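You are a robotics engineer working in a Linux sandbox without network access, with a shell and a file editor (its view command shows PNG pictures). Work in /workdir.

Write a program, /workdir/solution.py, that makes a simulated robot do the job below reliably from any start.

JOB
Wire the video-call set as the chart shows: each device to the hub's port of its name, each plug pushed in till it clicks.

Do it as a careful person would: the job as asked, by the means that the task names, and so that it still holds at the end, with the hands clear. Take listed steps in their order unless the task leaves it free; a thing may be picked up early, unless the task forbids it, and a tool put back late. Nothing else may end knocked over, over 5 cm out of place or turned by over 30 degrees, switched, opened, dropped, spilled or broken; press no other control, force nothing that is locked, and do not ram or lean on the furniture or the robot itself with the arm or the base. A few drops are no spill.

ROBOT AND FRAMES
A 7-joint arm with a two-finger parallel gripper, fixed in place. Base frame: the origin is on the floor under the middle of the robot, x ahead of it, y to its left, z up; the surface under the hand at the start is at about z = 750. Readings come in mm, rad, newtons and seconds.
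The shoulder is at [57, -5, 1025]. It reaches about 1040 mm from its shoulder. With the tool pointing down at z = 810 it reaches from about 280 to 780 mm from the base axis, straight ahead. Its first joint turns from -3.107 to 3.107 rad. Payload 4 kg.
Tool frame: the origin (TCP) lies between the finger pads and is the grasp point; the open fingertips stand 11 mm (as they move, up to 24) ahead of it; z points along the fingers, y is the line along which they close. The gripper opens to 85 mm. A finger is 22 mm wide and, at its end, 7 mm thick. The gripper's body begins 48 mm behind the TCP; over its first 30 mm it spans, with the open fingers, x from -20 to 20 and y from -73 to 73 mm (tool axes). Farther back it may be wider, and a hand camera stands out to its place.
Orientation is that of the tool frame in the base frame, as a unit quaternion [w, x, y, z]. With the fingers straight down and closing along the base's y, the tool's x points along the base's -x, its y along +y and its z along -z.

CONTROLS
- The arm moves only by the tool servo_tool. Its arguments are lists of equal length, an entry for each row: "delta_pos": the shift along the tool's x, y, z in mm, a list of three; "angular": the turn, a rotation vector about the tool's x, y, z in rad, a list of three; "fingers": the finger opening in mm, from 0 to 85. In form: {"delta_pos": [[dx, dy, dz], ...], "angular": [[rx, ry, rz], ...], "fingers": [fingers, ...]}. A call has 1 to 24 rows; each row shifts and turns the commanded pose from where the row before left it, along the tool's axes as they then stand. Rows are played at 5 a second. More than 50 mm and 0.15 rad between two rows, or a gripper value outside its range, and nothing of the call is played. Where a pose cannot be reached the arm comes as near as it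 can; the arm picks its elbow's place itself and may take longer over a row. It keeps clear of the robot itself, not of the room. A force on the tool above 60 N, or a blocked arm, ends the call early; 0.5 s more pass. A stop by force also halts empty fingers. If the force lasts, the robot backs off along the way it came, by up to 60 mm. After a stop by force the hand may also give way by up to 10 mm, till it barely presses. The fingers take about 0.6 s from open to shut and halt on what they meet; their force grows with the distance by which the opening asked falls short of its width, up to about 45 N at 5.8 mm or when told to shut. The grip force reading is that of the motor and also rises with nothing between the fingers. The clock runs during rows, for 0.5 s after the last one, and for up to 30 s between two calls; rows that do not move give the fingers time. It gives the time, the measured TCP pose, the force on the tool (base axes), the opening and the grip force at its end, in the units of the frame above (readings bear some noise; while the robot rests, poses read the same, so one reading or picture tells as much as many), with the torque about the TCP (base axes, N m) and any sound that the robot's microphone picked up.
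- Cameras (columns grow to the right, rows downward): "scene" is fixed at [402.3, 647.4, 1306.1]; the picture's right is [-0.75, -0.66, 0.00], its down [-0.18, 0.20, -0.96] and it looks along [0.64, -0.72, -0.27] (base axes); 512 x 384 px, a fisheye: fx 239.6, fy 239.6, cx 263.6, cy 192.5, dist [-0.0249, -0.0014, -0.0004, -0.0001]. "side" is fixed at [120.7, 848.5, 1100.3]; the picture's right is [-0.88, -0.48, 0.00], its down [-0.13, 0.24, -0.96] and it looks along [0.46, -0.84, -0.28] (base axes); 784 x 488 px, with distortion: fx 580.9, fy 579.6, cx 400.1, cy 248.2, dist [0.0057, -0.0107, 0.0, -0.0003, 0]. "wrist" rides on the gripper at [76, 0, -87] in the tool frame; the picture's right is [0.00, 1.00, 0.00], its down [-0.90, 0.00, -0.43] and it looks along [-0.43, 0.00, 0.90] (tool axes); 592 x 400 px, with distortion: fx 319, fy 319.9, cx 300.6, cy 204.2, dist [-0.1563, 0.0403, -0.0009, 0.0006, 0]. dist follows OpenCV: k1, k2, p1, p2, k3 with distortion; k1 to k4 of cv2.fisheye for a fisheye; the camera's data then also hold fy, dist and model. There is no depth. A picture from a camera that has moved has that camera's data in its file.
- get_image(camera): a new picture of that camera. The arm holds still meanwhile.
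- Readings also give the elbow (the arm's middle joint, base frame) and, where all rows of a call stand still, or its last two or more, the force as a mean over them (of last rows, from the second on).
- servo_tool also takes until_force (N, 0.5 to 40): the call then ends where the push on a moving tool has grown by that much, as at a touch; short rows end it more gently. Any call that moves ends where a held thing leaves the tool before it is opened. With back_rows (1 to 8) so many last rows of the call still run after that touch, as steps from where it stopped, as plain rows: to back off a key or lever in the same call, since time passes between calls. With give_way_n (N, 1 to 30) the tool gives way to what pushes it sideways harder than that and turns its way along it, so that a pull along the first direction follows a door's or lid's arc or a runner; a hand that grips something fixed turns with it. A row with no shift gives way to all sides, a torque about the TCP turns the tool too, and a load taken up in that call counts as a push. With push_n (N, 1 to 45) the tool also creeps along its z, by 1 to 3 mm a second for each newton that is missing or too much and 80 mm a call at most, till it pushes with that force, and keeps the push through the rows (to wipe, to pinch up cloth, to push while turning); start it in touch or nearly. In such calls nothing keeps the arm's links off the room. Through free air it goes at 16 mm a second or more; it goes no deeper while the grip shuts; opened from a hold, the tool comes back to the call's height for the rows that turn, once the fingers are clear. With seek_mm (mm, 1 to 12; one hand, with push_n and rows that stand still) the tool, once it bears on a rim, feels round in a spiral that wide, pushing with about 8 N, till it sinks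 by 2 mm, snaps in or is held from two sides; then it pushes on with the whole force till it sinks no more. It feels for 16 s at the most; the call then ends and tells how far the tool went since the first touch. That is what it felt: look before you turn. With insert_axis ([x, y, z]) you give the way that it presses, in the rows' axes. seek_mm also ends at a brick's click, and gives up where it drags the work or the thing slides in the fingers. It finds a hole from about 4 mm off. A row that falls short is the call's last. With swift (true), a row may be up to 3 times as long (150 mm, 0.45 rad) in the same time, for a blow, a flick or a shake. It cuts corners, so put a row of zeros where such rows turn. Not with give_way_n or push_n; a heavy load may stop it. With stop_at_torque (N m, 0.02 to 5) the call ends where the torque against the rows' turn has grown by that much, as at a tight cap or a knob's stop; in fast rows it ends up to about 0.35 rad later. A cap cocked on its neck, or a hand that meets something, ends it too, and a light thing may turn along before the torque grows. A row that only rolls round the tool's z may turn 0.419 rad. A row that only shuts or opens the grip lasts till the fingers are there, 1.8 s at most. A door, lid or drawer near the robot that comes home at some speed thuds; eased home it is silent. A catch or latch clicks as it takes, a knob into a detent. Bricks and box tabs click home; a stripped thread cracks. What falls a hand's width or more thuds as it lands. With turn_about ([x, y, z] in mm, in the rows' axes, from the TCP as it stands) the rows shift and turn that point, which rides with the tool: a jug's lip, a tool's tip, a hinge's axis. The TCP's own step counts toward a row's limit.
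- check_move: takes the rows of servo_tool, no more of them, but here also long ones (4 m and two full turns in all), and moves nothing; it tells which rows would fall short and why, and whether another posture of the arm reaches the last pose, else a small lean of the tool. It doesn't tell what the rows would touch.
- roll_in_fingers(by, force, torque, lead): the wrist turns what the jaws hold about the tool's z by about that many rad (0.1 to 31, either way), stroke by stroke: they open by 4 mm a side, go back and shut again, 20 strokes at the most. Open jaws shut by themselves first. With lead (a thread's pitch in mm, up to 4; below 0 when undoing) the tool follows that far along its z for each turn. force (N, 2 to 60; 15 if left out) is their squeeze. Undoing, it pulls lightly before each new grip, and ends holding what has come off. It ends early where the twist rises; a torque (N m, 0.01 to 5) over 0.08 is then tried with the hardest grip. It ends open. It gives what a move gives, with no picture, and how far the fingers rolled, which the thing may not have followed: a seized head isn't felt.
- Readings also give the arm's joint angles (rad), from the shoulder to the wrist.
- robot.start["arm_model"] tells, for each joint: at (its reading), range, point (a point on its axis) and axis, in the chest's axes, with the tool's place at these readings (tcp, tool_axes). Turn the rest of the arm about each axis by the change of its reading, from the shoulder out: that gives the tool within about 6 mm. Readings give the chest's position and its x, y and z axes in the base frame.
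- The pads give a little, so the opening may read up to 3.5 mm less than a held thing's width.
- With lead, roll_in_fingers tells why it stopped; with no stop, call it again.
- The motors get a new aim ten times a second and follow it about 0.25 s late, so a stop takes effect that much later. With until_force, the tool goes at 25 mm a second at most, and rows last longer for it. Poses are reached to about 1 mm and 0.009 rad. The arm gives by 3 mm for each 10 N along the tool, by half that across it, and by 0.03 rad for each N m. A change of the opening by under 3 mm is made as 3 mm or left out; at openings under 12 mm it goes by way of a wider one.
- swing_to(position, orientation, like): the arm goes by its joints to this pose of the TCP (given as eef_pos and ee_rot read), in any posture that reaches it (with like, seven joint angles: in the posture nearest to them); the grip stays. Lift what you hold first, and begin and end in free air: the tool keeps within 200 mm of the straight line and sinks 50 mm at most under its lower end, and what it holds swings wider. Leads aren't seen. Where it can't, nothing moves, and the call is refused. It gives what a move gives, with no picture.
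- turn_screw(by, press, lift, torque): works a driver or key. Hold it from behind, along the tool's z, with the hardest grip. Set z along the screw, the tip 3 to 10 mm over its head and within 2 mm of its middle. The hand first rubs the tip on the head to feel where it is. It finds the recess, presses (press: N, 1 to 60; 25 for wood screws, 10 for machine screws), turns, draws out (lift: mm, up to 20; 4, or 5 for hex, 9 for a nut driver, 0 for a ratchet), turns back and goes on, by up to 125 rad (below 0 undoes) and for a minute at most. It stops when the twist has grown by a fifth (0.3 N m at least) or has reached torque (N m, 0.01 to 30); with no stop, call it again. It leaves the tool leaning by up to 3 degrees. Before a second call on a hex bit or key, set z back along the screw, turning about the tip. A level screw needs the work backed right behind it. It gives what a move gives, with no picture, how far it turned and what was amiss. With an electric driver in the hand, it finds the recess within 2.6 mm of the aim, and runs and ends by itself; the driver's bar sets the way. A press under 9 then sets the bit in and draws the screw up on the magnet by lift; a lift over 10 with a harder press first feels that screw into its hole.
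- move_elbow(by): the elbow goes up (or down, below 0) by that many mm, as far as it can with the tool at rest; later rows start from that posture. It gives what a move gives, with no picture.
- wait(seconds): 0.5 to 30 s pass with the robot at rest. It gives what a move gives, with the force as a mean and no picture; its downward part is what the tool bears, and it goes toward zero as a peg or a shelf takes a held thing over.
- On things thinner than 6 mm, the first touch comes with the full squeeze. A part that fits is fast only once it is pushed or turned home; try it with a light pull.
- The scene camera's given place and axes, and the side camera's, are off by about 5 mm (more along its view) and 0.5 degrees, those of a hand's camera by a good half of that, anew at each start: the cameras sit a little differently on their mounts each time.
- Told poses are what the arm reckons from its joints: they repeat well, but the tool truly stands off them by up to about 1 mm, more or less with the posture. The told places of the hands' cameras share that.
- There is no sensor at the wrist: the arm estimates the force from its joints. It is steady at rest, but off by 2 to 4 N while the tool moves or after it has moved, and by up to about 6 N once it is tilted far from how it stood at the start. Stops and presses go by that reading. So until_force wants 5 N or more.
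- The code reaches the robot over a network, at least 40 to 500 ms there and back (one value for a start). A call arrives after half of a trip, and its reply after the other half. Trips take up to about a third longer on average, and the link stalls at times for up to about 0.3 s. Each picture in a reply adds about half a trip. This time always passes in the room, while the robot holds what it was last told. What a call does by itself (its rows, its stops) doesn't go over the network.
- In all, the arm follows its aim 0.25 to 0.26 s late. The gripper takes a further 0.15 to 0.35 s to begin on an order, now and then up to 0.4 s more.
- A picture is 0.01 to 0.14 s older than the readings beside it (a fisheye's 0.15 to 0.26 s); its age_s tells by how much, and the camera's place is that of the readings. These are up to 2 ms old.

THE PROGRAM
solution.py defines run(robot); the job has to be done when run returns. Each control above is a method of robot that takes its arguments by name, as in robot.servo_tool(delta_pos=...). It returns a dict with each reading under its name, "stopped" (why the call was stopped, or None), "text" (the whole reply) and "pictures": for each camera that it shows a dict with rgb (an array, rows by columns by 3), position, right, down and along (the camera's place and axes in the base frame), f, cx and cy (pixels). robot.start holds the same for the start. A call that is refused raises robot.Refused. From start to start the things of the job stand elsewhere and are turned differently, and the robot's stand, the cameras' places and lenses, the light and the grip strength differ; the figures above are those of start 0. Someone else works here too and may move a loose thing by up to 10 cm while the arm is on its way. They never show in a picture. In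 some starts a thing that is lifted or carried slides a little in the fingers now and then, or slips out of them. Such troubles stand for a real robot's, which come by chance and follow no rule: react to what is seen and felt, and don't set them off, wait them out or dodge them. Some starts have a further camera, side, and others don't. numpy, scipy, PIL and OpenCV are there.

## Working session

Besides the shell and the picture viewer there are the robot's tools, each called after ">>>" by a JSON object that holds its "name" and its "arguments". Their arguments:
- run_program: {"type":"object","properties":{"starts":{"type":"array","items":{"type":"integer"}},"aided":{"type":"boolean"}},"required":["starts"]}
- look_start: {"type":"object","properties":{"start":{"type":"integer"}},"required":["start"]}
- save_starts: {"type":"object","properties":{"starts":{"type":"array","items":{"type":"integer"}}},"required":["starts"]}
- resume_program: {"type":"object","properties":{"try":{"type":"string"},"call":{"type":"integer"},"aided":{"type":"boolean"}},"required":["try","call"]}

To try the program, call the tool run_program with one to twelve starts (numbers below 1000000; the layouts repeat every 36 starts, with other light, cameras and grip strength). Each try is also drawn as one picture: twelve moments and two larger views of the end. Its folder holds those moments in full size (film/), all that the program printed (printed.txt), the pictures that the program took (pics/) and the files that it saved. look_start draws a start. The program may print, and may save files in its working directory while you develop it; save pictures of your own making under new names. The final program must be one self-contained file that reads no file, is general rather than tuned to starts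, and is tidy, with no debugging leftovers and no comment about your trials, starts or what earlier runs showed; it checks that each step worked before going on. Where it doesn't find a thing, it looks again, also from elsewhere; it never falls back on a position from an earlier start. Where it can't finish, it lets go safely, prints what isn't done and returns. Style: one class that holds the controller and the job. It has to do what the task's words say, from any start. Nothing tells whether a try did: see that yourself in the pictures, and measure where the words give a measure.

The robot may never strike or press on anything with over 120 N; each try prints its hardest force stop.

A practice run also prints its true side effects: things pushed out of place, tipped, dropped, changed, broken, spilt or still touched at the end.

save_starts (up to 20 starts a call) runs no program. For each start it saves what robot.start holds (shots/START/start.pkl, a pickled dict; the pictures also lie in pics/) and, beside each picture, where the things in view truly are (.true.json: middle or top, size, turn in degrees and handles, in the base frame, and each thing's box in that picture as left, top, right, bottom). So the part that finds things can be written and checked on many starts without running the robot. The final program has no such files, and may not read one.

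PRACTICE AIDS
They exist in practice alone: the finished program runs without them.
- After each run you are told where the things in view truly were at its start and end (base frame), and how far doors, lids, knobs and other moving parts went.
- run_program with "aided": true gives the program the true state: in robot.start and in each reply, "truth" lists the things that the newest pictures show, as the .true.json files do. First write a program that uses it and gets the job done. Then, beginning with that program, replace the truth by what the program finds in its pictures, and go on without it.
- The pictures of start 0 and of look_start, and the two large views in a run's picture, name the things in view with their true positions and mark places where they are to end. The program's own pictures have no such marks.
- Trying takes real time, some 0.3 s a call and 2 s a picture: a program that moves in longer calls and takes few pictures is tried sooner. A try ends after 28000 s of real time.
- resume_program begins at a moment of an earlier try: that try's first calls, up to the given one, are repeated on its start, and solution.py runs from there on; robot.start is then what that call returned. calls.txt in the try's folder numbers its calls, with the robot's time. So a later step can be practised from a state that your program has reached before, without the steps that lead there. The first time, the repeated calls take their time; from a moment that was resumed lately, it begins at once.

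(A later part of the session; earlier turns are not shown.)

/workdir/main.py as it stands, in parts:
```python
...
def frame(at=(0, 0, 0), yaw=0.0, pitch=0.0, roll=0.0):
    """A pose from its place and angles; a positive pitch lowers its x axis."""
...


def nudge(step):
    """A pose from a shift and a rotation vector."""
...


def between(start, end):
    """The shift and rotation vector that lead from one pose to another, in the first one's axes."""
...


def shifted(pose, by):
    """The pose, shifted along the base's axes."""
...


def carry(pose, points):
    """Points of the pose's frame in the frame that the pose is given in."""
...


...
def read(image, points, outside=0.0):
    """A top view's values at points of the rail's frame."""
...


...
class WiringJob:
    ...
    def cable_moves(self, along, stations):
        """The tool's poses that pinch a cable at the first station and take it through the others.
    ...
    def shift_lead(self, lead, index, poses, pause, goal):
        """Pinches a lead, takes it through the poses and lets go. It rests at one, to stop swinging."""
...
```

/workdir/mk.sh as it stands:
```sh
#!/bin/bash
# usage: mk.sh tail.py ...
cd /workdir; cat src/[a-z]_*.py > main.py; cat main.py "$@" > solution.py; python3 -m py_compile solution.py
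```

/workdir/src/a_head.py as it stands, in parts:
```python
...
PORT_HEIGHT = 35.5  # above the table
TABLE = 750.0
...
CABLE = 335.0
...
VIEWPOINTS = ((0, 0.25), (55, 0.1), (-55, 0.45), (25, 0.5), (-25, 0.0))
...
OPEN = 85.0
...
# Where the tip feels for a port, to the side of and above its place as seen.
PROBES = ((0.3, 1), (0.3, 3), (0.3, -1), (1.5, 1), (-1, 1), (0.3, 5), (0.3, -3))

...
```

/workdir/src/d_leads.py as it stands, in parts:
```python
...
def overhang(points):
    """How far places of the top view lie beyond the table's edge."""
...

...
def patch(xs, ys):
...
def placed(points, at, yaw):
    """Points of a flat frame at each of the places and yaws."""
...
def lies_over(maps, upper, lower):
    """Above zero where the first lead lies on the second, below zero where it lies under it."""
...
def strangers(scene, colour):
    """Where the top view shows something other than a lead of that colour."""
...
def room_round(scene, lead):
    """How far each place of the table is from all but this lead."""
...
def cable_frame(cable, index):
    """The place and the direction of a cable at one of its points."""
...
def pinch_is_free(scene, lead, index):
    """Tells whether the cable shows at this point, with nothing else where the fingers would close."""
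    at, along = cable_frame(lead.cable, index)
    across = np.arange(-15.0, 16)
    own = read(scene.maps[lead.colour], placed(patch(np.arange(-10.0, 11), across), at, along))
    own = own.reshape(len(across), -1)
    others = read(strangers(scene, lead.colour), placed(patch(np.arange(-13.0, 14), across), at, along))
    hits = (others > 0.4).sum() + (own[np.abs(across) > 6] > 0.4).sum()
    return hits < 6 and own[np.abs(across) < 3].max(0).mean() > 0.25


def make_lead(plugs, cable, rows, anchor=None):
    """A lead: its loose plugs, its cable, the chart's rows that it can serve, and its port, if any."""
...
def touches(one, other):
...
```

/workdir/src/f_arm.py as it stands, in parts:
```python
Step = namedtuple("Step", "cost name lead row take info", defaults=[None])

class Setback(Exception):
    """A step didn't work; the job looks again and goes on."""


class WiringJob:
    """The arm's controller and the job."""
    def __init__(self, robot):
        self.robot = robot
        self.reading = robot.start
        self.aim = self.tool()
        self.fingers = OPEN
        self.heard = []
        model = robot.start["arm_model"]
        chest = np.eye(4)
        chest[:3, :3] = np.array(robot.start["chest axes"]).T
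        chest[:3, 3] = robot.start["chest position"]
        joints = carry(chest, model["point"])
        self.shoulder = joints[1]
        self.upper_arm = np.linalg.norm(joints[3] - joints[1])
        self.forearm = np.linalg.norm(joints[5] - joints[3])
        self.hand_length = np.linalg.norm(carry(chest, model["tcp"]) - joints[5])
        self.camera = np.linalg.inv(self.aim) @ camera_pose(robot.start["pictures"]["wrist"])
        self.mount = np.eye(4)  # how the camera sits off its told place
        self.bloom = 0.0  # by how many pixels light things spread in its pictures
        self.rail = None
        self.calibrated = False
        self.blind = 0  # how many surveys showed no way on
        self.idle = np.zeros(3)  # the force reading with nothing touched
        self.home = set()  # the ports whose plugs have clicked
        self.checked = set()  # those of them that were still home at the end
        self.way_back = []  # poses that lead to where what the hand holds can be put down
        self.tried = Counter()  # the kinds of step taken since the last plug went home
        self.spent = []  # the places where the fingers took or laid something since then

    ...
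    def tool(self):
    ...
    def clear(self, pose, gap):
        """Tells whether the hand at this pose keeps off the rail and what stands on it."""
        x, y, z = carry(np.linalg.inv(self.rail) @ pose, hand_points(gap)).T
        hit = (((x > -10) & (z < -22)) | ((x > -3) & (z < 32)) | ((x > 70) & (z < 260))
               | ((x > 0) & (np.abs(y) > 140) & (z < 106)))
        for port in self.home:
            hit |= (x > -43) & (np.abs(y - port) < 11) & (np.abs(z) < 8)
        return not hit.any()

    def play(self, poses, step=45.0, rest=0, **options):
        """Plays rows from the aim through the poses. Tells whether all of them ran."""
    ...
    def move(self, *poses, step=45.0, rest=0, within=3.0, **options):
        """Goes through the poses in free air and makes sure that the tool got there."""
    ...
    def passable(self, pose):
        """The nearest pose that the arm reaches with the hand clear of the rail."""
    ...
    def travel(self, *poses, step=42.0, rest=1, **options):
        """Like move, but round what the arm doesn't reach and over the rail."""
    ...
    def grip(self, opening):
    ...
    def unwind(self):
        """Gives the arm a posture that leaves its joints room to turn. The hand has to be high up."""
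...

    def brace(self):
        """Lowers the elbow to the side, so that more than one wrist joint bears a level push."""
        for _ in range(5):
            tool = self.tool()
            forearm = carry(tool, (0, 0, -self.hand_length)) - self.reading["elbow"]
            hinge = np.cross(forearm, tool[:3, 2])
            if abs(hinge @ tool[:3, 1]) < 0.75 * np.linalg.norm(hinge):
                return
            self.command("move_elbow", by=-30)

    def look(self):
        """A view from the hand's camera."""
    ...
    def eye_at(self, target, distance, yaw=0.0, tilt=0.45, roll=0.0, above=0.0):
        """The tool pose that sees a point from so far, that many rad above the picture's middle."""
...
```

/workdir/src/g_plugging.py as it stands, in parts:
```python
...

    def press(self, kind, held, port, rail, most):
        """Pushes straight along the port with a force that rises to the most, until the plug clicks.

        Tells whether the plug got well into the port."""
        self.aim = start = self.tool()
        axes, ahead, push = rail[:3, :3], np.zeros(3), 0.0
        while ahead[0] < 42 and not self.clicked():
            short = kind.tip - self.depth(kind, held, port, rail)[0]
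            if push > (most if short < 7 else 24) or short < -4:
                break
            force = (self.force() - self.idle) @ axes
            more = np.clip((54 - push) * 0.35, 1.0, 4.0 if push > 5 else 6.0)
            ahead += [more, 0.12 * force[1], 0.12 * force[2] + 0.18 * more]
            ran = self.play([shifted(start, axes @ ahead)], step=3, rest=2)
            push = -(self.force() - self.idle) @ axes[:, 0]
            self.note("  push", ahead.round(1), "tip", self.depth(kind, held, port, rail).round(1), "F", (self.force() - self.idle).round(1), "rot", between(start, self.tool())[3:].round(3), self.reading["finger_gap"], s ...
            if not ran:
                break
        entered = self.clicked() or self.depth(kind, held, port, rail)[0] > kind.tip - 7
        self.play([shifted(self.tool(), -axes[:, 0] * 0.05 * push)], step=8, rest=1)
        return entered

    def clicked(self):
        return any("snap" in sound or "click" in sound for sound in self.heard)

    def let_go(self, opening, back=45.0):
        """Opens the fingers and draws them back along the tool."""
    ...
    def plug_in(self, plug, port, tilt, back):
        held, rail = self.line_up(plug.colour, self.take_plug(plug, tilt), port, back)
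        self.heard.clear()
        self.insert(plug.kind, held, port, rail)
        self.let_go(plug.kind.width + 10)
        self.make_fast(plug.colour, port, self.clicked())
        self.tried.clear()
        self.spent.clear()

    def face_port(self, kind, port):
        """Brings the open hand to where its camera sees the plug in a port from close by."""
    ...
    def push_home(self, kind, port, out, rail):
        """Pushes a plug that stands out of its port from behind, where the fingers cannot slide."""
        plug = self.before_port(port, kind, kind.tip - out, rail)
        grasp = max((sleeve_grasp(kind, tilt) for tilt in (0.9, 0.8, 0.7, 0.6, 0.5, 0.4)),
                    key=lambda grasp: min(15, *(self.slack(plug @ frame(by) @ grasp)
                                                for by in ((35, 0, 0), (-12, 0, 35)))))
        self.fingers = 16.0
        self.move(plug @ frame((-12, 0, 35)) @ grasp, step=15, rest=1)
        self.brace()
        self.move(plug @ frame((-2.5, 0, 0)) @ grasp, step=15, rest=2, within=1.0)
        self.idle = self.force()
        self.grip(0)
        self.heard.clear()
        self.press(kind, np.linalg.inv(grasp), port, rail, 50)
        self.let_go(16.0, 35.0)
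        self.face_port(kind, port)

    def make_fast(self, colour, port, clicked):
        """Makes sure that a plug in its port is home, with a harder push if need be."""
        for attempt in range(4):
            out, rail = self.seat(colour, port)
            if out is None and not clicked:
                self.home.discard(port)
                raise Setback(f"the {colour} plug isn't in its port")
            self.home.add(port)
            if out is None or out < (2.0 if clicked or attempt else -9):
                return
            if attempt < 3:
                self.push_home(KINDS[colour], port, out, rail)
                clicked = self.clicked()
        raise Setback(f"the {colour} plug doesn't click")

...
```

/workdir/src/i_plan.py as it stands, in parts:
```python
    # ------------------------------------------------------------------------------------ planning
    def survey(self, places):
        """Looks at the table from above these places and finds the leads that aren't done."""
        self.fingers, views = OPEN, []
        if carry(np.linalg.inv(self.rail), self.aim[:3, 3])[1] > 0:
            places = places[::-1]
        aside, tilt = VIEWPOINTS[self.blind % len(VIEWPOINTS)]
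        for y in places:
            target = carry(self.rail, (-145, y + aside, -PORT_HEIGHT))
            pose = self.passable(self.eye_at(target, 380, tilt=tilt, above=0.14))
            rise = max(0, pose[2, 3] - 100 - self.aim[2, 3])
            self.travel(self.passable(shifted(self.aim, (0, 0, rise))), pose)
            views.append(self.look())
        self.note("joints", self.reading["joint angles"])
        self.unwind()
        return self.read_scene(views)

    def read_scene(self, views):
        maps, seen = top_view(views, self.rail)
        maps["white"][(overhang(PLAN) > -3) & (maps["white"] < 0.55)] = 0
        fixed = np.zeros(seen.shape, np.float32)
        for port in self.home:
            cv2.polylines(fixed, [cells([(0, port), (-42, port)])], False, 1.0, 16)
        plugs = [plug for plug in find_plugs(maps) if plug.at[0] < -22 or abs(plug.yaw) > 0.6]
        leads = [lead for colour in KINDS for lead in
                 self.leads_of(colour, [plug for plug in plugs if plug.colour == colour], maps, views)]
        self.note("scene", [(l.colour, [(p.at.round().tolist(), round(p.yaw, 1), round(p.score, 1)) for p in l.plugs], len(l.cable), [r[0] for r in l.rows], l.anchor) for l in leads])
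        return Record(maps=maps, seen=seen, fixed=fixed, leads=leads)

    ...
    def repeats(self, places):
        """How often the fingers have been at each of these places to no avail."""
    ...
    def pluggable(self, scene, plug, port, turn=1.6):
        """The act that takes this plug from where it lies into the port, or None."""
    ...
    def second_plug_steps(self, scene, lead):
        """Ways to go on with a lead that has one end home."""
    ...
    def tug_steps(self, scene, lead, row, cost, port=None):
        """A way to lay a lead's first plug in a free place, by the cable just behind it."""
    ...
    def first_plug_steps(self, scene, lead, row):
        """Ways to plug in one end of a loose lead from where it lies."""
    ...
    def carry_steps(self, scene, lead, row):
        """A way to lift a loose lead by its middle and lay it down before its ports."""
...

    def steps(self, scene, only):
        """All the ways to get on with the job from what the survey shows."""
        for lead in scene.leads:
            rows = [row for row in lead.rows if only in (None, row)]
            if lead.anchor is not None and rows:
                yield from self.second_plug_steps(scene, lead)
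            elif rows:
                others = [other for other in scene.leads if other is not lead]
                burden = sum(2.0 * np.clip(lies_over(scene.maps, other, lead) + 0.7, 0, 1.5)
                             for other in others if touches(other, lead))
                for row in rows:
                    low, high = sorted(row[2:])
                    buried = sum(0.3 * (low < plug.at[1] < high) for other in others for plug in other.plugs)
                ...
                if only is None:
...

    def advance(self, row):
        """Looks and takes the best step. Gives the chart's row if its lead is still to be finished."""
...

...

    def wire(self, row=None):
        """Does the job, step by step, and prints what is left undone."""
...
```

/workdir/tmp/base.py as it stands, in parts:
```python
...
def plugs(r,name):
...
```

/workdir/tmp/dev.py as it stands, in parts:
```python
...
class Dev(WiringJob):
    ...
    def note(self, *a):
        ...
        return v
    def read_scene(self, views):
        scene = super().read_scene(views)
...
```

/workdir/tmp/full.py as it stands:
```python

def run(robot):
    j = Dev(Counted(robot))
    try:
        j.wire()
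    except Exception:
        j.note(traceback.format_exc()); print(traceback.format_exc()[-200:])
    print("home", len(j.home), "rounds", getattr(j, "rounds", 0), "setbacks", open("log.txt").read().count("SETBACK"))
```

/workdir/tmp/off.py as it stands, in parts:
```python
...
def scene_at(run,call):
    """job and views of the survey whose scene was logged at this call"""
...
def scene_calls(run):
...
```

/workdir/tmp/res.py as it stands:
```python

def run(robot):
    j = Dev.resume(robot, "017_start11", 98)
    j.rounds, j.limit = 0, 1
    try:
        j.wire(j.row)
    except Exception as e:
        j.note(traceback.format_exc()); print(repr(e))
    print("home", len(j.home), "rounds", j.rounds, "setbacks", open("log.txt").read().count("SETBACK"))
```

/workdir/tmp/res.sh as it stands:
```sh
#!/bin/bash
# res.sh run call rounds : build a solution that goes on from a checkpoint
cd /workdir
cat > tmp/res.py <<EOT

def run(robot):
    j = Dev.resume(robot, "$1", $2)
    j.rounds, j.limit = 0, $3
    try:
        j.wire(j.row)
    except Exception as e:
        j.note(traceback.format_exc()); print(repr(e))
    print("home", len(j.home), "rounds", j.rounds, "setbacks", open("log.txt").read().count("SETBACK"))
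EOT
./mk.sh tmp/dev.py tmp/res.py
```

View /workdir/tmp/a.png

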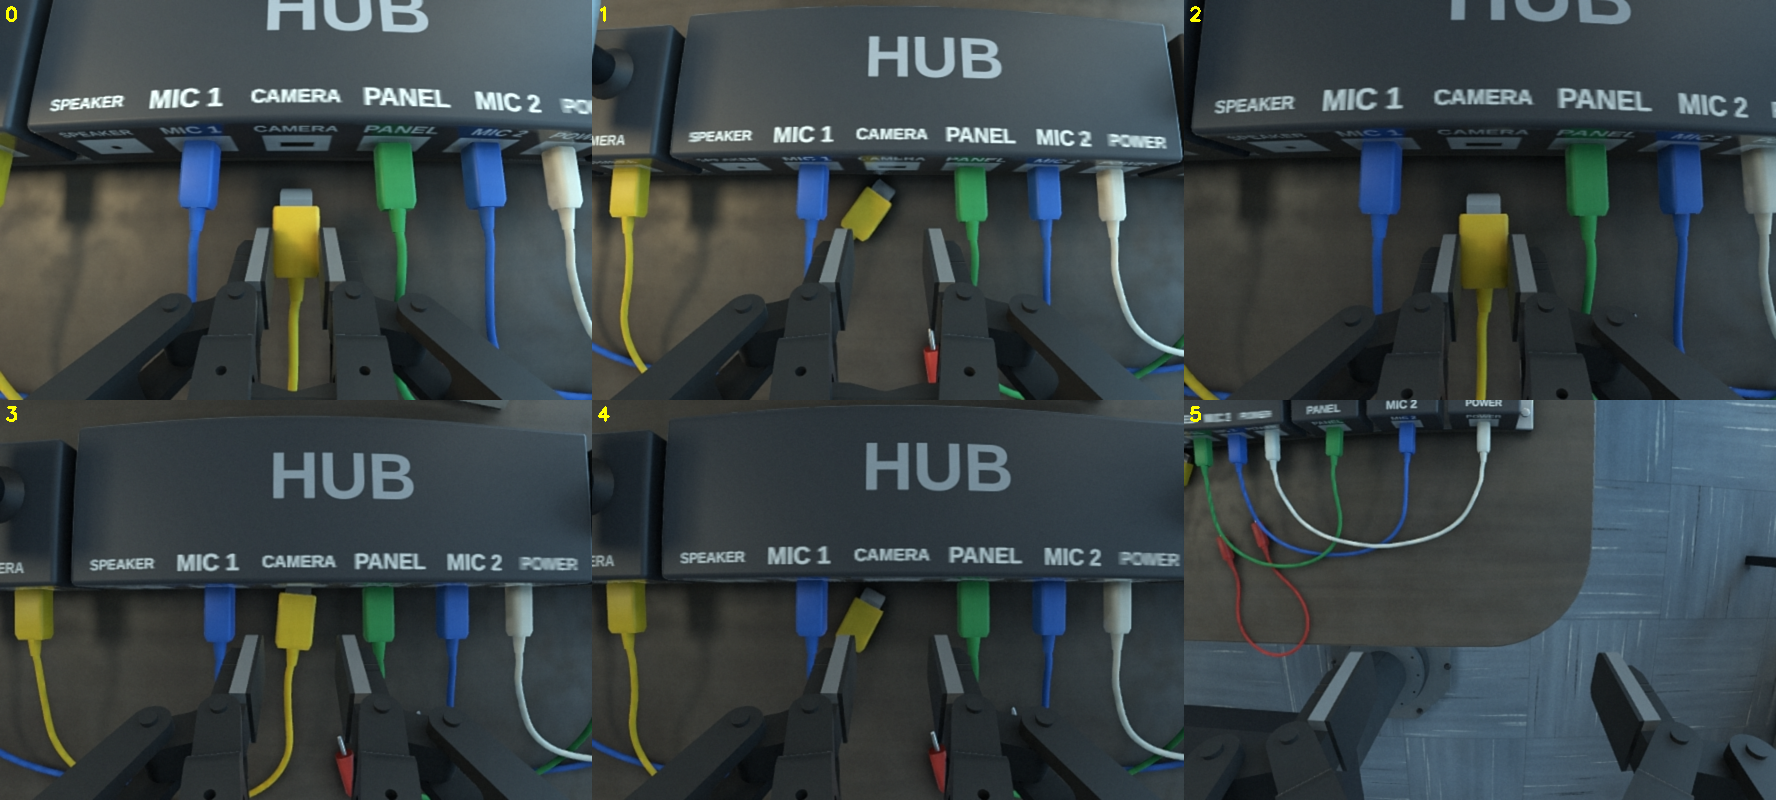

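```bash
cd /workdir/tmp && cat > presses.py <<'EOF'
import sys,glob,re,numpy as np
rows=[]
for pat in sys.argv[1:]:
  for f in sorted(glob.glob(f'/workdir/runs/{pat}/log.txt')):
    cur=None
    for l in open(f):
        w=l.split()
        if len(w)<3: continue
        if w[2]=='take': col=w[3]
        if w[2] in('probe','seat','SETBACK') and cur:
            cur['end']=w[2] if w[2]!='seat' else ('snap' if cur['snap'] else 'seat'+w[5]); rows.append(cur); cur=None
        if w[2]=='probe':
            t=[float(x) for x in re.search(r'tip \[([^\]]*)',l).group(1).split()]
            cur=dict(run=f.split('/')[-2],call=w[1],col=col,tip=t,seq=[],snap=False,probe=(w[3],w[4]))
        if w[2]=='push' and cur:
            t=[float(x) for x in re.search(r'tip \[([^\]]*)',l).group(1).split()];F=-float(re.search(r'F \[\s*(\S+)',l).group(1))
            cur['seq'].append((t[0],F)); cur['snap']='snap' in l
for r in rows:
    if r['end']!='snap' or r['probe']!=('0.3','1'): print(r['run'][1:],r['call'],r['col'],r['probe'],r['tip'],' '.join(f'{a}/{b:.0f}' for a,b in r['seq']),r['end'])
for c in ('red','blue','yellow','green','white'):
    ok=[r for r in rows if r['col']==c and r['end']=='snap']
    d=lambda r,F:next((a for a,b in r['seq'] if b>=F),None)
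    print(c,len(ok),'first',np.percentile([r['tip'][0] for r in ok],[0,10,50,100]).round(1),*[f"@{F}:{np.sort([d(r,F) for r in ok if d(r,F) is not None])[:5]}" for F in (14,19)],'maxF',np.percentile([max(b for a,b in r['seq']) for r in ok],[10,50,90,100]).round())
EOF
python3 presses.py '017_*' '024_*' | cut -c1-170
```

```text
17_start1 #278] white ('0.3', '1') [-1.2, -0.5, 0.8]  probe
17_start1 #281] white ('0.3', '3') [3.0, -0.7, 2.5] 3.0/8 3.4/13 4.6/20 8.3/19 snap
17_start11 #268] blue ('0.3', '1') [5.0, 0.7, 1.2] 6.3/9 6.8/14 7.9/18 8.0/24 8.0/30 8.0/32 8.0/32 8.3/33 8.5/34 8.8/36 seat7.3
17_start2 #146] blue ('0.3', '1') [-0.2, 0.6, -0.2]  probe
17_start2 #149] blue ('0.3', '3') [1.1, -0.1, 3.0] 4.1/6 6.2/10 6.3/17 9.1/17 13.5/16 snap
17_start2 #170] blue ('0.3', '1') [-0.3, 1.3, 0.9]  probe
17_start2 #173] blue ('0.3', '3') [3.8, -0.9, 2.0] 5.8/8 6.3/14 7.5/18 7.6/25 12.8/21 snap
17_start2 #242] yellow ('0.3', '1') [0.2, 0.1, 1.0]  probe
17_start2 #245] yellow ('0.3', '3') [0.5, 0.4, 2.4]  probe
17_start2 #248] yellow ('0.3', '-1') [-0.0, 0.6, -1.2]  probe
17_start2 #251] yellow ('1.5', '1') [0.3, 2.0, 0.6]  probe
17_start2 #256] yellow ('-1', '1') [1.1, -0.1, 0.9] 2.3/11 3.9/16 4.5/21 5.4/26 8.9/28 snap
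17_start5 #248] white ('0.3', '1') [2.0, 0.4, 0.9] 2.3/10 3.5/15 3.9/20 4.5/24 6.4/28 8.4/31 10.9/32 14.1/34 seat4.3
17_start8 #148] yellow ('0.3', '1') [0.3, -0.2, 1.2]  probe
17_start8 #152] yellow ('0.3', '3') [2.1, -0.7, 2.3] 2.6/10 3.3/13 4.0/18 4.0/24 5.6/26 5.7/27 5.6/27 9.7/26 snap
17_start9 #121] yellow ('0.3', '1') [-1.5, 0.1, 0.0]  probe
17_start9 #124] yellow ('0.3', '3') [-1.1, 0.1, 3.3]  probe
17_start9 #127] yellow ('0.3', '-1') [-1.3, 0.8, -2.0]  probe
17_start9 #131] yellow ('1.5', '1') [-0.9, 1.0, -0.2]  probe
17_start9 #134] yellow ('-1', '1') [-0.9, -1.7, 0.8]  probe
17_start9 #137] yellow ('0.3', '5') [-1.0, 0.4, 4.7]  probe
17_start9 #140] yellow ('0.3', '-3') [-0.9, 0.7, -3.6]  SETBACK
17_start9 #161] yellow ('0.3', '1') [0.4, 0.2, 1.0]  probe
17_start9 #164] yellow ('0.3', '3') [1.1, -0.3, 2.5] 1.3/10 2.0/15 2.1/22 3.3/24 3.5/30 9.4/25 9.8/28 snap
17_start9 #283] green ('0.3', '1') [0.4, -0.5, 0.7]  probe
17_start9 #286] green ('0.3', '3') [0.6, 0.2, 2.2] 0.8/8 2.4/12 3.8/18 6.7/20 snap
17_start9 #414] white ('0.3', '1') [-0.9, 0.1, 0.1]  probe
17_start9 #417] white ('0.3', '3') [2.1, 0.1, 1.5] 2.2/6 2.7/14 3.9/20 7.6/19 snap
24_start12 #49] blue ('0.3', '1') [0.5, 0.7, 0.6]  probe
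24_start12 #52] blue ('0.3', '3') [3.4, -0.7, 1.3] 4.7/7 7.4/10 8.2/15 9.6/20 9.6/28 13.8/26 snap
24_start12 #73] blue ('0.3', '1') [0.5, 1.6, -0.0]  probe
24_start12 #76] blue ('0.3', '3') [0.4, 0.5, 2.6]  probe
24_start12 #79] blue ('0.3', '-1') [1.9, -0.7, -0.4] 5.4/6 7.4/8 8.5/12 11.5/15 13.4/18 snap
24_start12 #186] blue ('0.3', '1') [0.7, 1.0, 0.1] 0.6/10 0.6/18 0.6/25 probe
24_start12 #193] blue ('0.3', '3') [0.5, 0.8, 2.7]  probe
24_start12 #196] blue ('0.3', '-1') [1.9, -0.4, -1.3] 4.7/8 7.6/10 8.5/14 11.6/18 13.3/20 snap
24_start12 #236] yellow ('0.3', '1') [1.3, -0.1, 1.1] 2.8/7 4.1/11 4.9/18 4.9/25 5.7/30 5.8/36 seat4.3
24_start14 #102] yellow ('0.3', '1') [1.4, 0.1, 2.4] 3.1/9 3.3/16 4.3/20 4.5/26 5.4/30 5.5/35 seat5.1
24_start14 #136] yellow ('0.3', '1') [1.0, 0.3, -0.7] 2.9/9 3.0/14 3.7/19 4.1/25 4.9/31 4.9/37 seat4.7
24_start15 #95] green ('0.3', '1') [0.9, 1.1, -0.3] 0.9/13 1.1/19 0.9/25 probe
24_start15 #102] green ('0.3', '3') [4.5, -1.5, 2.8] 4.5/8 5.0/12 6.0/17 8.2/20 9.6/23 snap
24_start15 #233] blue ('0.3', '1') [1.1, 1.0, -0.1] 0.8/10 0.8/17 0.9/23 0.9/29 probe
24_start15 #241] blue ('0.3', '3') [1.3, 0.5, 1.9] 1.3/9 1.4/16 1.2/22 1.4/28 probe
24_start15 #249] blue ('0.3', '-1') [1.3, 1.5, -2.4] 4.4/6 7.6/5 8.5/10 10.3/14 10.3/21 14.4/21 snap
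24_start15 #308] yellow ('0.3', '1') [1.2, 0.7, 0.4] 1.2/11 1.2/16 1.4/23 1.6/29 probe
24_start15 #316] yellow ('0.3', '3') [1.7, -0.1, 1.6] 1.8/11 1.8/18 1.8/24 probe
24_start15 #323] yellow ('0.3', '-1') [1.8, 0.7, -2.0] 1.7/10 1.8/16 1.9/24 2.1/27 2.3/33 7.8/30 7.9/37 seat-2.2
24_start17 #231] yellow ('0.3', '1') [0.4, 0.4, -0.7]  probe
24_start17 #235] yellow ('0.3', '3') [-0.7, 0.0, 2.5]  probe
24_start17 #238] yellow ('0.3', '-1') [3.2, -0.1, -1.1] 3.2/6 4.1/11 8.2/10 snap
24_start18 #268] yellow ('0.3', '1') [1.6, 0.4, 1.1] 1.9/10 3.3/13 3.6/18 4.1/22 5.0/25 5.2/32 7.6/33 11.6/33 14.6/35 seat4.5
24_start4 #528] yellow ('0.3', '1') [0.5, 0.2, -0.3]  probe
24_start4 #533] yellow ('0.3', '3') [0.4, 0.5, 2.8]  probe
24_start4 #536] yellow ('0.3', '-1') [3.1, -1.0, -1.9] 3.1/10 4.4/15 8.3/15 snap
red 42 first [2.5 4.  5.4 7.1] @14:[7.4 8.  8.2 8.4 8.5] @19:[8.2 9.  9.1 9.2 9.4] maxF [11. 17. 24. 30.]
blue 95 first [0.9 2.6 5.  6.9] @14:[6.3 6.3 6.9 7.  7.1] @19:[7.6 7.6 7.7 7.7 7.9] maxF [12. 16. 21. 28.]
yellow 41 first [0.7 1.1 2.2 4.5] @14:[2.  2.1 2.6 2.7 3. ] @19:[2.1 3.5 3.6 3.9 4. ] maxF [13. 19. 27. 32.]
green 46 first [0.6 1.4 3.  5.6] @14:[0.8 3.4 3.8 3.8 4.1] @19:[0.8 4.9 5.  5.1 5.2] maxF [10. 15. 25. 31.]
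white 43 first [0.7 1.8 3.5 5.2] @14:[2.7 3.3 3.4 3.5 3.9] @19:[3.5 3.9 4.1 4.2 4.6] maxF [ 9. 14. 19. 29.]
```

```bash
cd /workdir/tmp && cat >> presses.py <<'EOF'
print('---')
fin=[]
for pat in sys.argv[1:]:
  for f in sorted(glob.glob(f'/workdir/runs/{pat}/log.txt')):
    L=open(f).read().split('\n')
    for i,l in enumerate(L):
        if ' take ' in l: col=l.split()[3]
        if 'push' in l and 'snap' in l and float(l.split(']')[-2].split()[0])>8:
            t=[float(x) for x in re.search(r'tip \[([^\]]*)',l).group(1).split()];F=[float(x) for x in re.search(r'F \[([^\]]*)',l).group(1).split()]
            fin.append((col,t[1],t[2],F[1],F[2]))
for c in ('red','blue','yellow','green','white'):
    a=np.array([x[1:] for x in fin if x[0]==c]); p=np.array([r['tip'] for r in rows if r['col']==c and r['probe']==('0.3','1') and r['end']=='snap']); m=[r['tip'][1:] for r in rows if r['col']==c and r['probe']==('0.3','1') and r['end']=='probe']
    print(c,'final y,z,Fy,Fz',a.mean(0).round(2),a.std(0).round(2),'first hit',p.mean(0).round(2),p.std(0).round(2),'miss',np.mean(m,0).round(2) if m else None,len(m))
EOF
python3 presses.py '017_*' '024_*' | tail -5
```

```text
red final y,z,Fy,Fz [ 0.16  0.08 -1.6  -0.04] [0.78 0.59 1.81 1.32] first hit [5.29 0.24 0.54] [1.07 0.68 0.3 ] miss None 0
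blue final y,z,Fy,Fz [ 0.    0.36 -0.73  0.52] [0.72 0.56 1.39 1.24] first hit [4.85 0.06 0.67] [1.3  0.64 0.4 ] miss [1.03 0.22] 6
yellow final y,z,Fy,Fz [ 0.02  0.05 -0.68  0.58] [0.67 0.65 1.23 1.08] first hit [2.34 0.31 0.91] [1.17 0.49 0.41] miss [0.21 0.37] 7
green final y,z,Fy,Fz [-0.05  0.48 -0.28  1.18] [0.7  0.46 1.11 1.11] first hit [3.07 0.05 0.9 ] [1.11 0.59 0.46] miss [0.3 0.2] 2
white final y,z,Fy,Fz [-0.07  0.48  0.04  0.87] [0.67 0.59 1.39 1.24] first hit [ 3.49 -0.09  0.89] [1.16 0.69 0.4 ] miss [-0.2   0.45] 2
```

```bash
cd /workdir && cat > tmp/ed.py <<'EOF'
def sub(f, old, new):
    f='/workdir/src/'+f; s=open(f).read(); assert s.count(old)==1,(f,old[:50],s.count(old)); open(f,'w').write(s.replace(old,new))
def repl(f, a, b, new):
    f='/workdir/src/'+f; s=open(f).read(); i=s.index(a); k=s.index(b,i) if b else len(s); open(f,'w').write(s[:i]+new+s[k:])
EOF
cd tmp && python3 - <<'EOF'
from ed import *
sub('a_head.py','PROBES = ((0.3, 1), (0.3, 3), (0.3, -1), (1.5, 1), (-1, 1), (0.3, 5), (0.3, -3))','PROBES = ((0, 1.1), (-0.4, 2.8), (-0.4, -0.8), (1.3, 1.1), (-1.4, 1.1), (0, 5), (0, -3))')
f='g_plugging.py'
repl(f,'    def press(','    def clicked(','''    def press(self, kind, held, port, rail, most):
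        """Pushes straight along the port with a force that rises to the most, until the plug clicks.

        The aim makes up for how the arm gives. Tells whether the plug got well into the port."""
        self.aim = start = self.tool()
        axes, ahead, turn, push = rail[:3, :3], np.zeros(3), np.zeros(3), 0.0
        depth = first = self.depth(kind, held, port, rail)[0]
        while ahead[0] < 42 and depth < kind.tip + 4 and not self.clicked():
            if push > (most if depth > kind.tip - 6 else 25 if depth > first + 0.7 else 16):
                break
            force = (self.force() - self.idle) @ axes
            more = np.clip((54 - push) * 0.35, 1.0, 4.0 if push > 5 else 6.0)
            ahead += [more, 0.12 * force[1], 0.12 * force[2] + 0.18 * more]
            turn -= 0.8 * between(start @ held, self.tool() @ held)[3:]
            pose = shifted(start, axes @ ahead) @ held @ nudge(np.r_[0, 0, 0, turn]) @ np.linalg.inv(held)
            ran = self.play([pose], step=3, rest=2)
            depth, push = self.depth(kind, held, port, rail)[0], -(self.force() - self.idle) @ axes[:, 0]
            self.note("  push", ahead.round(1), "tip", self.depth(kind, held, port, rail).round(1), "F", (self.force() - self.idle).round(1), "rot", between(start, self.tool())[3:].round(3), self.reading["finger_gap"], self.heard)
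            if not ran:
                break
        self.play([shifted(self.tool(), -axes[:, 0] * 0.05 * push)], step=8, rest=1)
        return self.clicked() or depth > kind.tip - 6

''')
repl(f,'''        self.fingers = 16.0
        self.move(plug @ frame((-12''','    def make_fast(','''        self.fingers = 16.0
        self.move(plug @ frame((-12, 0, 35)) @ grasp, step=15, rest=1)
        self.brace()
        self.heard.clear()
        for lower in (1.0, 4.0, -2.0):
            self.move(plug @ frame((-2.5, 0, -lower)) @ grasp, step=15, rest=2, within=1.0)
            self.idle = self.force()
            self.grip(0)
            self.note("sleeve", lower, self.reading["finger_gap"], (self.force() - self.idle).round(1))
            if self.reading["finger_gap"] > 3.5:
                self.press(kind, np.linalg.inv(grasp) @ frame((0, 0, lower)), port, rail, 50)
                break
            self.grip(16.0)
        self.let_go(16.0, 35.0)
        self.face_port(kind, port)

''')
EOF
cd ..; grep checkpoint runs/024_start18/log.txt | cut -c1-14 | tr '\n' ' '; tmp/res.sh 024_start18 256 1
```

```text
[0 #0] checkpo [35 #19] check [77 #43] check [111 #64] chec [150 #89] chec [179 #107] che [222 #126] che [251 #145] che [283 #166] che [322 #184] che [348 #201] che [375 #219] che [414 #237] che [444 #256] che [508 #298] che [538 #315] che [559 #327] che [592 #348] che [646 #367] che [674 #379] che [705 #399] che [733 #418] che 
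```

>>> {"name": "resume_program", "arguments": {"try": "024_start18", "call": 256}}

```text
start 18: the program ran to its end; ended at 476 s after 20 calls; force stops 0; side effects: none; picture: runs/025_start18/film.png
truly, at the start (base frame, mm): red lead middle [350.0, -66.0, 752.0]; red plug middle [438.0, -11.0, 756.0], turned -74.0 degrees; red plug middle [453.0, -65.0, 756.0], turned -74.0 degrees; blue lead middle [367.0, 78.0, 753.0]; blue plug middle [466.0, 108.0, 756.0], turned -89.0 degrees; blue plug middle [467.0, 52.0, 756.0], turned -89.0 degrees; yellow lead middle [305.0, 345.0, 751.0]; yellow plug middle [401.0, 378.0, 755.0], turned -87.0 degrees; yellow plug middle [404.0, 322.0, 755.0], turned -87.0 degrees; green lead middle [321.0, -313.0, 752.0]; green plug middle [420.0, -292.0, 755.0], turned -94.0 degrees; green plug middle [416.0, -348.0, 755.0], turned -94.0 degrees; blue lead middle [370.0, -191.0, 753.0]; blue plug middle [473.0, -183.0, 756.0], turned -101.0 degrees; blue plug middle [462.0, -238.0, 756.0], turned -101.0 degrees; white lead middle [345.0, 200.0, 752.0]
truly, at the end (base frame, mm): red lead middle [350.0, -66.0, 752.0]; red plug middle [438.0, -11.0, 756.0], turned -74.0 degrees; red plug middle [453.0, -65.0, 756.0], turned -74.0 degrees; blue lead middle [459.0, 164.0, 766.0]; blue plug middle [548.0, 264.0, 786.0], turned -88.0 degrees; blue plug middle [548.0, 66.0, 786.0], turned -91.0 degrees; yellow lead middle [454.0, 103.0, 769.0]; yellow plug middle [546.0, 184.0, 786.0], turned -89.0 degrees; yellow plug middle [546.0, 22.0, 787.0], turned -91.0 degrees; green lead middle [454.0, -102.0, 770.0]; green plug middle [545.0, -22.0, 787.0], turned -90.0 degrees; green plug middle [546.0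, -185.0, 786.0], turned -92.0 degrees; blue lead middle [459.0, -165.0, 767.0]; blue plug middle [548.0, -66.0, 786.0], turned -90.0 degrees; blue plug middle [548.0, -265.0, 786.0], turned -91.0 degrees; white lead middle [464.0, -228.0, 773.0]
RuntimeError('too many rounds')
home 10 rounds 2 setbacks 0
```

```bash
cd /workdir && grep -E "probe|push|seat|in hand|sleeve" runs/025_start18/log.txt | cut -c1-150
```

```text
[461 #266] in hand [-0.07   0.121  0.     0.     0.     0.008] 0.75 free [-0.002 -0.017  0.7    0.001  0.007  0.004] 0.74 rail [-0.226 -0.159 -0.132  
[465 #268] probe 0 1.1 tip [2.  0.3 0.4] F [-1.1 -1.2  0.9]
[466 #269]   push [ 6.  -0.1  1.2] tip [2.  0.3 0.3] F [-8.4 -0.5  1.2] rot [-0.004 -0.006  0.007] 20.1 []
[468 #270]   push [10.  -0.2  2. ] tip [3.2 0.4 0.4] F [-12.3   0.2   2.8] rot [ 0.002 -0.006 -0.001] 20.1 []
[470 #271]   push [14.  -0.2  3.1] tip [4.5 0.5 0.1] F [-15.9   0.6   2.3] rot [ 0.005 -0.008 -0.003] 20.1 []
[471 #272]   push [18.  -0.1  4.1] tip [8.7 0.4 0.2] F [-17.5   1.6   0.3] rot [ 0.    -0.004  0.006] 20.1 ['snap']
[476 #276] seat yellow 22.0 0.6 0.9
```

```bash
cd /workdir/tmp && python3 - <<'EOF'
from ed import *
f='i_plan.py'
repl(f,'    def survey(','    def read_scene(','''    def survey(self, places):
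        """Looks at the table from above these places and finds the leads that aren't done."""
        self.rise()
        self.fingers, views = OPEN, []
        if carry(np.linalg.inv(self.rail), self.aim[:3, 3])[1] > 0:
            places = places[::-1]
        aside, tilt = VIEWPOINTS[self.blind % len(VIEWPOINTS)]
        for y in places:
            target = carry(self.rail, (-145, y + aside, -PORT_HEIGHT))
            self.travel(self.passable(self.eye_at(target, 380, tilt=tilt, above=0.14)))
            views.append(self.look())
        self.note("joints", self.reading["joint angles"])
        self.unwind()
        return self.read_scene(views)

''')
sub(f,'''fixed=fixed, leads=leads)''','''fixed=fixed, leads=leads, lenient=self.blind > 2)''')
repl(f,'    def steps(self','    def advance(','''    def drag_steps(self, scene, lead, cost):
        """A way to draw a lead by any free point of its cable to where there is more room."""
        indices = [i for i in range(2, len(lead.cable) - 2)
                   if overhang(lead.cable[i]) < 100 and pinch_is_free(scene, lead, i)]
        spots = patch(np.arange(-225.0, -149, 25), np.arange(-400.0, 401, 20))
        cramped = np.maximum(50 - read(room_round(scene, lead), spots), 0) / 20
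        cramped += np.maximum(overhang(spots) + 25, 0) / 10 + self.repeats(spots)
        for index in sorted(indices, key=lambda i: i + 20 * self.repeats(lead.cable[i]))[::3]:
            at, along = cable_frame(lead.cable, index)
            rating = cramped + np.abs(np.linalg.norm(spots - at, axis=1) - 100) / 40
            if lead.anchor is not None:
                pull = np.linalg.norm(spots - [-40, lead.anchor], axis=1) + 5 * index
                rating += 9 * (pull > CABLE - 40)
            spot = spots[np.argmin(rating)]
            poses = self.cable_moves(along, [(at, 0, 0), (at, 0, 25), (spot, 0, 25), (spot, 0, 7)])
            if poses is not None and rating.min() < 9:
                yield Step(cost + rating.min(), "drag", lead, None,
                           lambda: self.shift_lead(lead, index, poses, 3, spot), (index, spot))
                return

    def last_resorts(self, scene, lead):
        """Ways to get a lead out of a place where the usual steps don't serve."""
        ports = [(row, port) for row in lead.rows for port in row[2:] if port != lead.anchor]
        for plug in lead.plugs:
            row, port = min(ports, key=lambda entry: abs(entry[1] - plug.at[1]))
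            act = self.pluggable(scene, plug, port, 2.8)
            if act is not None:
                cost = 9 + abs(port - plug.at[1]) / 100 if lead.anchor is None else 3
                yield Step(cost + abs(plug.yaw), "plug", lead, row, act)
        if lead.anchor is None:
            yield from self.tug_steps(scene, lead, None, 10.0)
        if len(lead.plugs) == 2:
            reverse = make_lead(lead.plugs[::-1], lead.cable[::-1], lead.rows)
            yield from self.tug_steps(scene, reverse, None, 10.0)
        yield from self.drag_steps(scene, lead, 13.0 if lead.anchor is None else 8.0)

    def loose_lead_steps(self, scene, lead, rows, resorts):
        """Ways to begin with a loose lead. Those on top come first, and tangles are undone early."""
        others = [other for other in scene.leads if other is not lead]
        under = np.array([lies_over(scene.maps, other, lead) for other in others if touches(other, lead)])
        to_plug = np.interp(under, (-0.5, -0.2, 0.2, 0.6), (-1, 2, 2, 7)).sum()
        to_carry = np.interp(under, (-0.5, 0.2, 0.6), (-1.5, -1, 7)).sum()
        for row in rows:
            low, high = sorted(row[2:])
            extra = abs(row[3]) / 150 + sum(0.3 * (low < plug.at[1] < high)
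                                            for other in others for plug in other.plugs)
            yield from dearer(self.first_plug_steps(scene, lead, row), extra + to_plug)
            yield from dearer(self.carry_steps(scene, lead, row), extra + to_carry)
        if resorts:
            yield from dearer(self.last_resorts(scene, lead), max(to_plug, 0) / 2)

    def steps(self, scene, only):
        """All the ways to get on with the job, or only with one row, from what the survey shows."""
        for lead in scene.leads:
            rows = [row for row in lead.rows if only in (None, row)]
            if rows and lead.anchor is None:
                yield from self.loose_lead_steps(scene, lead, rows, only is None)
            elif rows:
                yield from self.second_plug_steps(scene, lead)
                yield from self.last_resorts(scene, lead)

''')
repl(f,'''            self.aim = self.tool()
            self.play([self.aim @ frame((0, 0, -40))], step=25)''','    def wire(','''            self.aim = self.tool()
            self.play([self.aim @ frame((0, 0, -40))], step=25)
        self.rise()

''')
sub('g_plugging.py','''        self.spent.clear()
''','''        self.spent.clear()
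        self.blind = 0
''')
sub('f_arm.py','''class Setback(''','''def dearer(steps, by):
    return (step._replace(cost=step.cost + by) for step in steps)


class Setback(''')
sub('f_arm.py','''    def brace(self):''','''    def rise(self):
        """Takes the empty hand straight up, out of reach of the leads, and unwinds the arm."""
        self.aim = self.tool()
        with suppress(Setback):
            if self.aim[2, 3] < TABLE + 190:
                self.travel(self.passable(shifted(self.aim, (0, 0, TABLE + 210 - self.aim[2, 3]))), within=8)
        self.aim = self.tool()
        self.unwind()

    def brace(self):''')
sub('f_arm.py','''        """Tells whether the hand at this pose keeps off the rail and what stands on it."""
''','''        """Tells whether the hand at this pose keeps off the rail and what stands on it."""
        if self.rail is None:
            return True
''')
sub('f_arm.py','''# how many surveys showed no way on''','''# how many surveys have shown no way on since the last plug went home''')
sub('d_leads.py','''    others = read(strangers(scene, lead.colour), placed(patch(np.arange(-13.0, 14), across), at, along))
''','''    zone = patch(np.arange(-11.0, 12), across[8:-8]) if scene.lenient else patch(np.arange(-13.0, 14), across)
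    others = read(strangers(scene, lead.colour), placed(zone, at, along))
''')
EOF
cd ..; ./mk.sh tmp/dev.py tmp/full.py; cd tmp; cat > t3.py <<'EOF'
from off import *
import time
WiringJob.note=lambda self,*a: None
for r,c in (('024_start20',27),('024_start20',167),('024_start20',290),('024_start20',234),('024_start4',28),('024_start4',281),('024_start4',411),('024_start18',315)):
    c=min(scene_calls(r),key=lambda k:abs(k-c))
    j,vs=scene_at(r,c); vs=vs[-4:]
    t=time.time(); s=j.read_scene(vs)
    st=sorted(j.steps(s,None),key=lambda x:x.cost)
    print(r,c,round(time.time()-t,1),[(round(float(x.cost),1),x.name,x.lead.colour) for x in st][:9])
EOF
python3 t3.py
```

```text
024_start20 27 2.9 [(2.5, 'plug', 'blue'), (2.5, 'plug', 'blue'), (3.5, 'plug', 'blue'), (4.0, 'carry', 'blue'), (4.0, 'carry', 'blue'), (7.1, 'carry', 'white'), (7.1, 'carry', 'blue'), (7.3, 'carry', 'yellow'), (7.4, 'carry', 'blue')]
024_start20 167 1.7 [(4.3, 'carry', 'white'), (8.1, 'carry', 'yellow'), (8.3, 'carry', 'red'), (10.2, 'tug', 'red'), (10.3, 'tug', 'red'), (11.1, 'tug', 'white'), (11.2, 'tug', 'white'), (11.3, 'plug', 'red'), (11.4, 'tug', 'yellow')]
024_start20 290 1.5 [(11.7, 'plug', 'yellow'), (13.8, 'drag', 'yellow')]
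024_start20 234 1.5 [(6.7, 'carry', 'red'), (10.2, 'tug', 'red'), (10.3, 'tug', 'yellow'), (10.4, 'tug', 'red'), (11.3, 'plug', 'red'), (11.7, 'plug', 'yellow'), (12.1, 'plug', 'yellow'), (13.0, 'drag', 'yellow'), (13.1, 'drag', 'red')]
024_start4 28 2.8 [(2.5, 'plug', 'blue'), (2.6, 'plug', 'blue'), (4.0, 'carry', 'blue'), (4.6, 'carry', 'blue'), (4.9, 'plug', 'blue'), (7.3, 'carry', 'blue'), (7.5, 'carry', 'green'), (8.6, 'carry', 'red'), (8.8, 'carry', 'blue')]
024_start4 281 1.3 [(10.5, 'tug', 'yellow'), (10.7, 'plug', 'yellow'), (13.1, 'drag', 'yellow'), (13.5, 'tug', 'white'), (15.1, 'plug', 'white'), (16.1, 'drag', 'white')]
024_start4 411 1.0 [(4.7, 'carry', 'yellow'), (10.3, 'tug', 'yellow'), (10.5, 'tug', 'yellow'), (13.1, 'drag', 'yellow')]
024_start18 318 0.8 [(1.3, 'tug', 'yellow'), (7.7, 'carry', 'red'), (8.2, 'drag', 'yellow'), (10.1, 'tug', 'red'), (10.5, 'plug', 'red'), (10.6, 'tug', 'red'), (11.0, 'plug', 'red'), (13.0, 'drag', 'red'), (13.1, 'drag', 'red')]
```

```bash
cd /workdir/tmp && python3 - <<'EOF'
from ed import *
sub('i_plan.py','''        for row in rows:
            low, high = sorted(row[2:])
            extra = abs(row[3]) / 150 + sum(0.3 * (low < plug.at[1] < high)
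                                            for other in others for plug in other.plugs)
''','''        covering = [(plug.at[1], 0.3 + 2.0 * any(touches(one, other) for one in others if one is not other))
                    for other in others for plug in other.plugs]
        for row in rows:
            extra = abs(row[3]) / 150 + sum(cost for y, cost in covering if min(row[2:]) < y < max(row[2:]))
''')
EOF
cd ..; grep checkpoint runs/024_start20/log.txt | cut -c1-11 | head -20| tr '\n' ' '; tmp/res.sh 024_start20 291 10
```

```text
[0 #0] chec [31 #19] ch [70 #43] ch [100 #62] c [137 #80] c [164 #99] c [189 #117]  [225 #141]  [251 #159]  [290 #177]  [317 #195]  [334 #206]  [364 #225]  [410 #244]  [437 #263]  [465 #282]  [479 #292]  [492 #302]  [506 #312]  [519 #322]  
```

```bash
cd /workdir; tmp/res.sh 024_start20 282 10
```

```text
(no output)
```

>>> {"name": "resume_program", "arguments": {"try": "024_start20", "call": 282}}

```text
start 20: the program ran to its end; ended at 670 s after 136 calls; force stops 1, the hardest at 60 N; side effects: none; picture: runs/026_start20/film.png
truly, at the start (base frame, mm): red lead middle [534.0, 61.0, 753.0]; red plug middle [633.0, 28.0, 756.0], turned -125.0 degrees; red plug middle [600.0, -18.0, 756.0], turned -123.0 degrees; blue lead middle [533.0, 112.0, 755.0]; blue plug middle [624.0, 143.0, 756.0], turned -87.0 degrees; blue plug middle [639.0, 103.0, 757.0], turned -81.0 degrees; yellow lead middle [525.0, 333.0, 754.0]; yellow plug middle [589.0, 413.0, 755.0], turned -55.0 degrees; yellow plug middle [620.0, 366.0, 755.0], turned -54.0 degrees; green lead middle [541.0, -263.0, 752.0]; green plug middle [638.0, -235.0, 755.0], turned -89.0 degrees; green plug middle [639.0, -291.0, 755.0],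 turned -89.0 degrees; blue lead middle [519.0, -81.0, 753.0]; blue plug middle [621.0, -89.0, 756.0], turned -110.0 degrees; blue plug middle [602.0, -141.0, 756.0], turned -110.0 degrees; white lead middle [546.0, 264.0, 753.0]
truly, at the end (base frame, mm): red lead middle [615.0, 277.0, 769.0]; red plug middle [698.0, 394.0, 786.0], turned -89.0 degrees; red plug middle [699.0, 160.0, 786.0], turned -91.0 degrees; blue lead middle [609.0, 215.0, 765.0]; blue plug middle [698.0, 314.0, 786.0], turned -89.0 degrees; blue plug middle [698.0, 116.0, 786.0], turned -91.0 degrees; yellow lead middle [591.0, 251.0, 759.0]; yellow plug middle [588.0, 336.0, 755.0], turned -179.0 degrees; yellow plug middle [684.0, 253.0, 757.0], turned 87.0 degrees; green lead middle [604.0, -54.0, 767.0]; green plug middle [696.0, 27.0, 786.0], turned -88.0 degrees; green plug middle [696.0, -134.0, 786.0], turned -92.0 degrees; blue lead middle [609.0, -116.0, 766.0]; blue plug middle [698.0, -16.0, 786.0], turned -89.0 degrees; blue plug middle [698.0, -215.0, 786.0], turned -91.0 degrees; white lead middle [615.0, -178.0, 771.0]
RuntimeError('too many rounds')
home 11 rounds 11 setbacks 9
```

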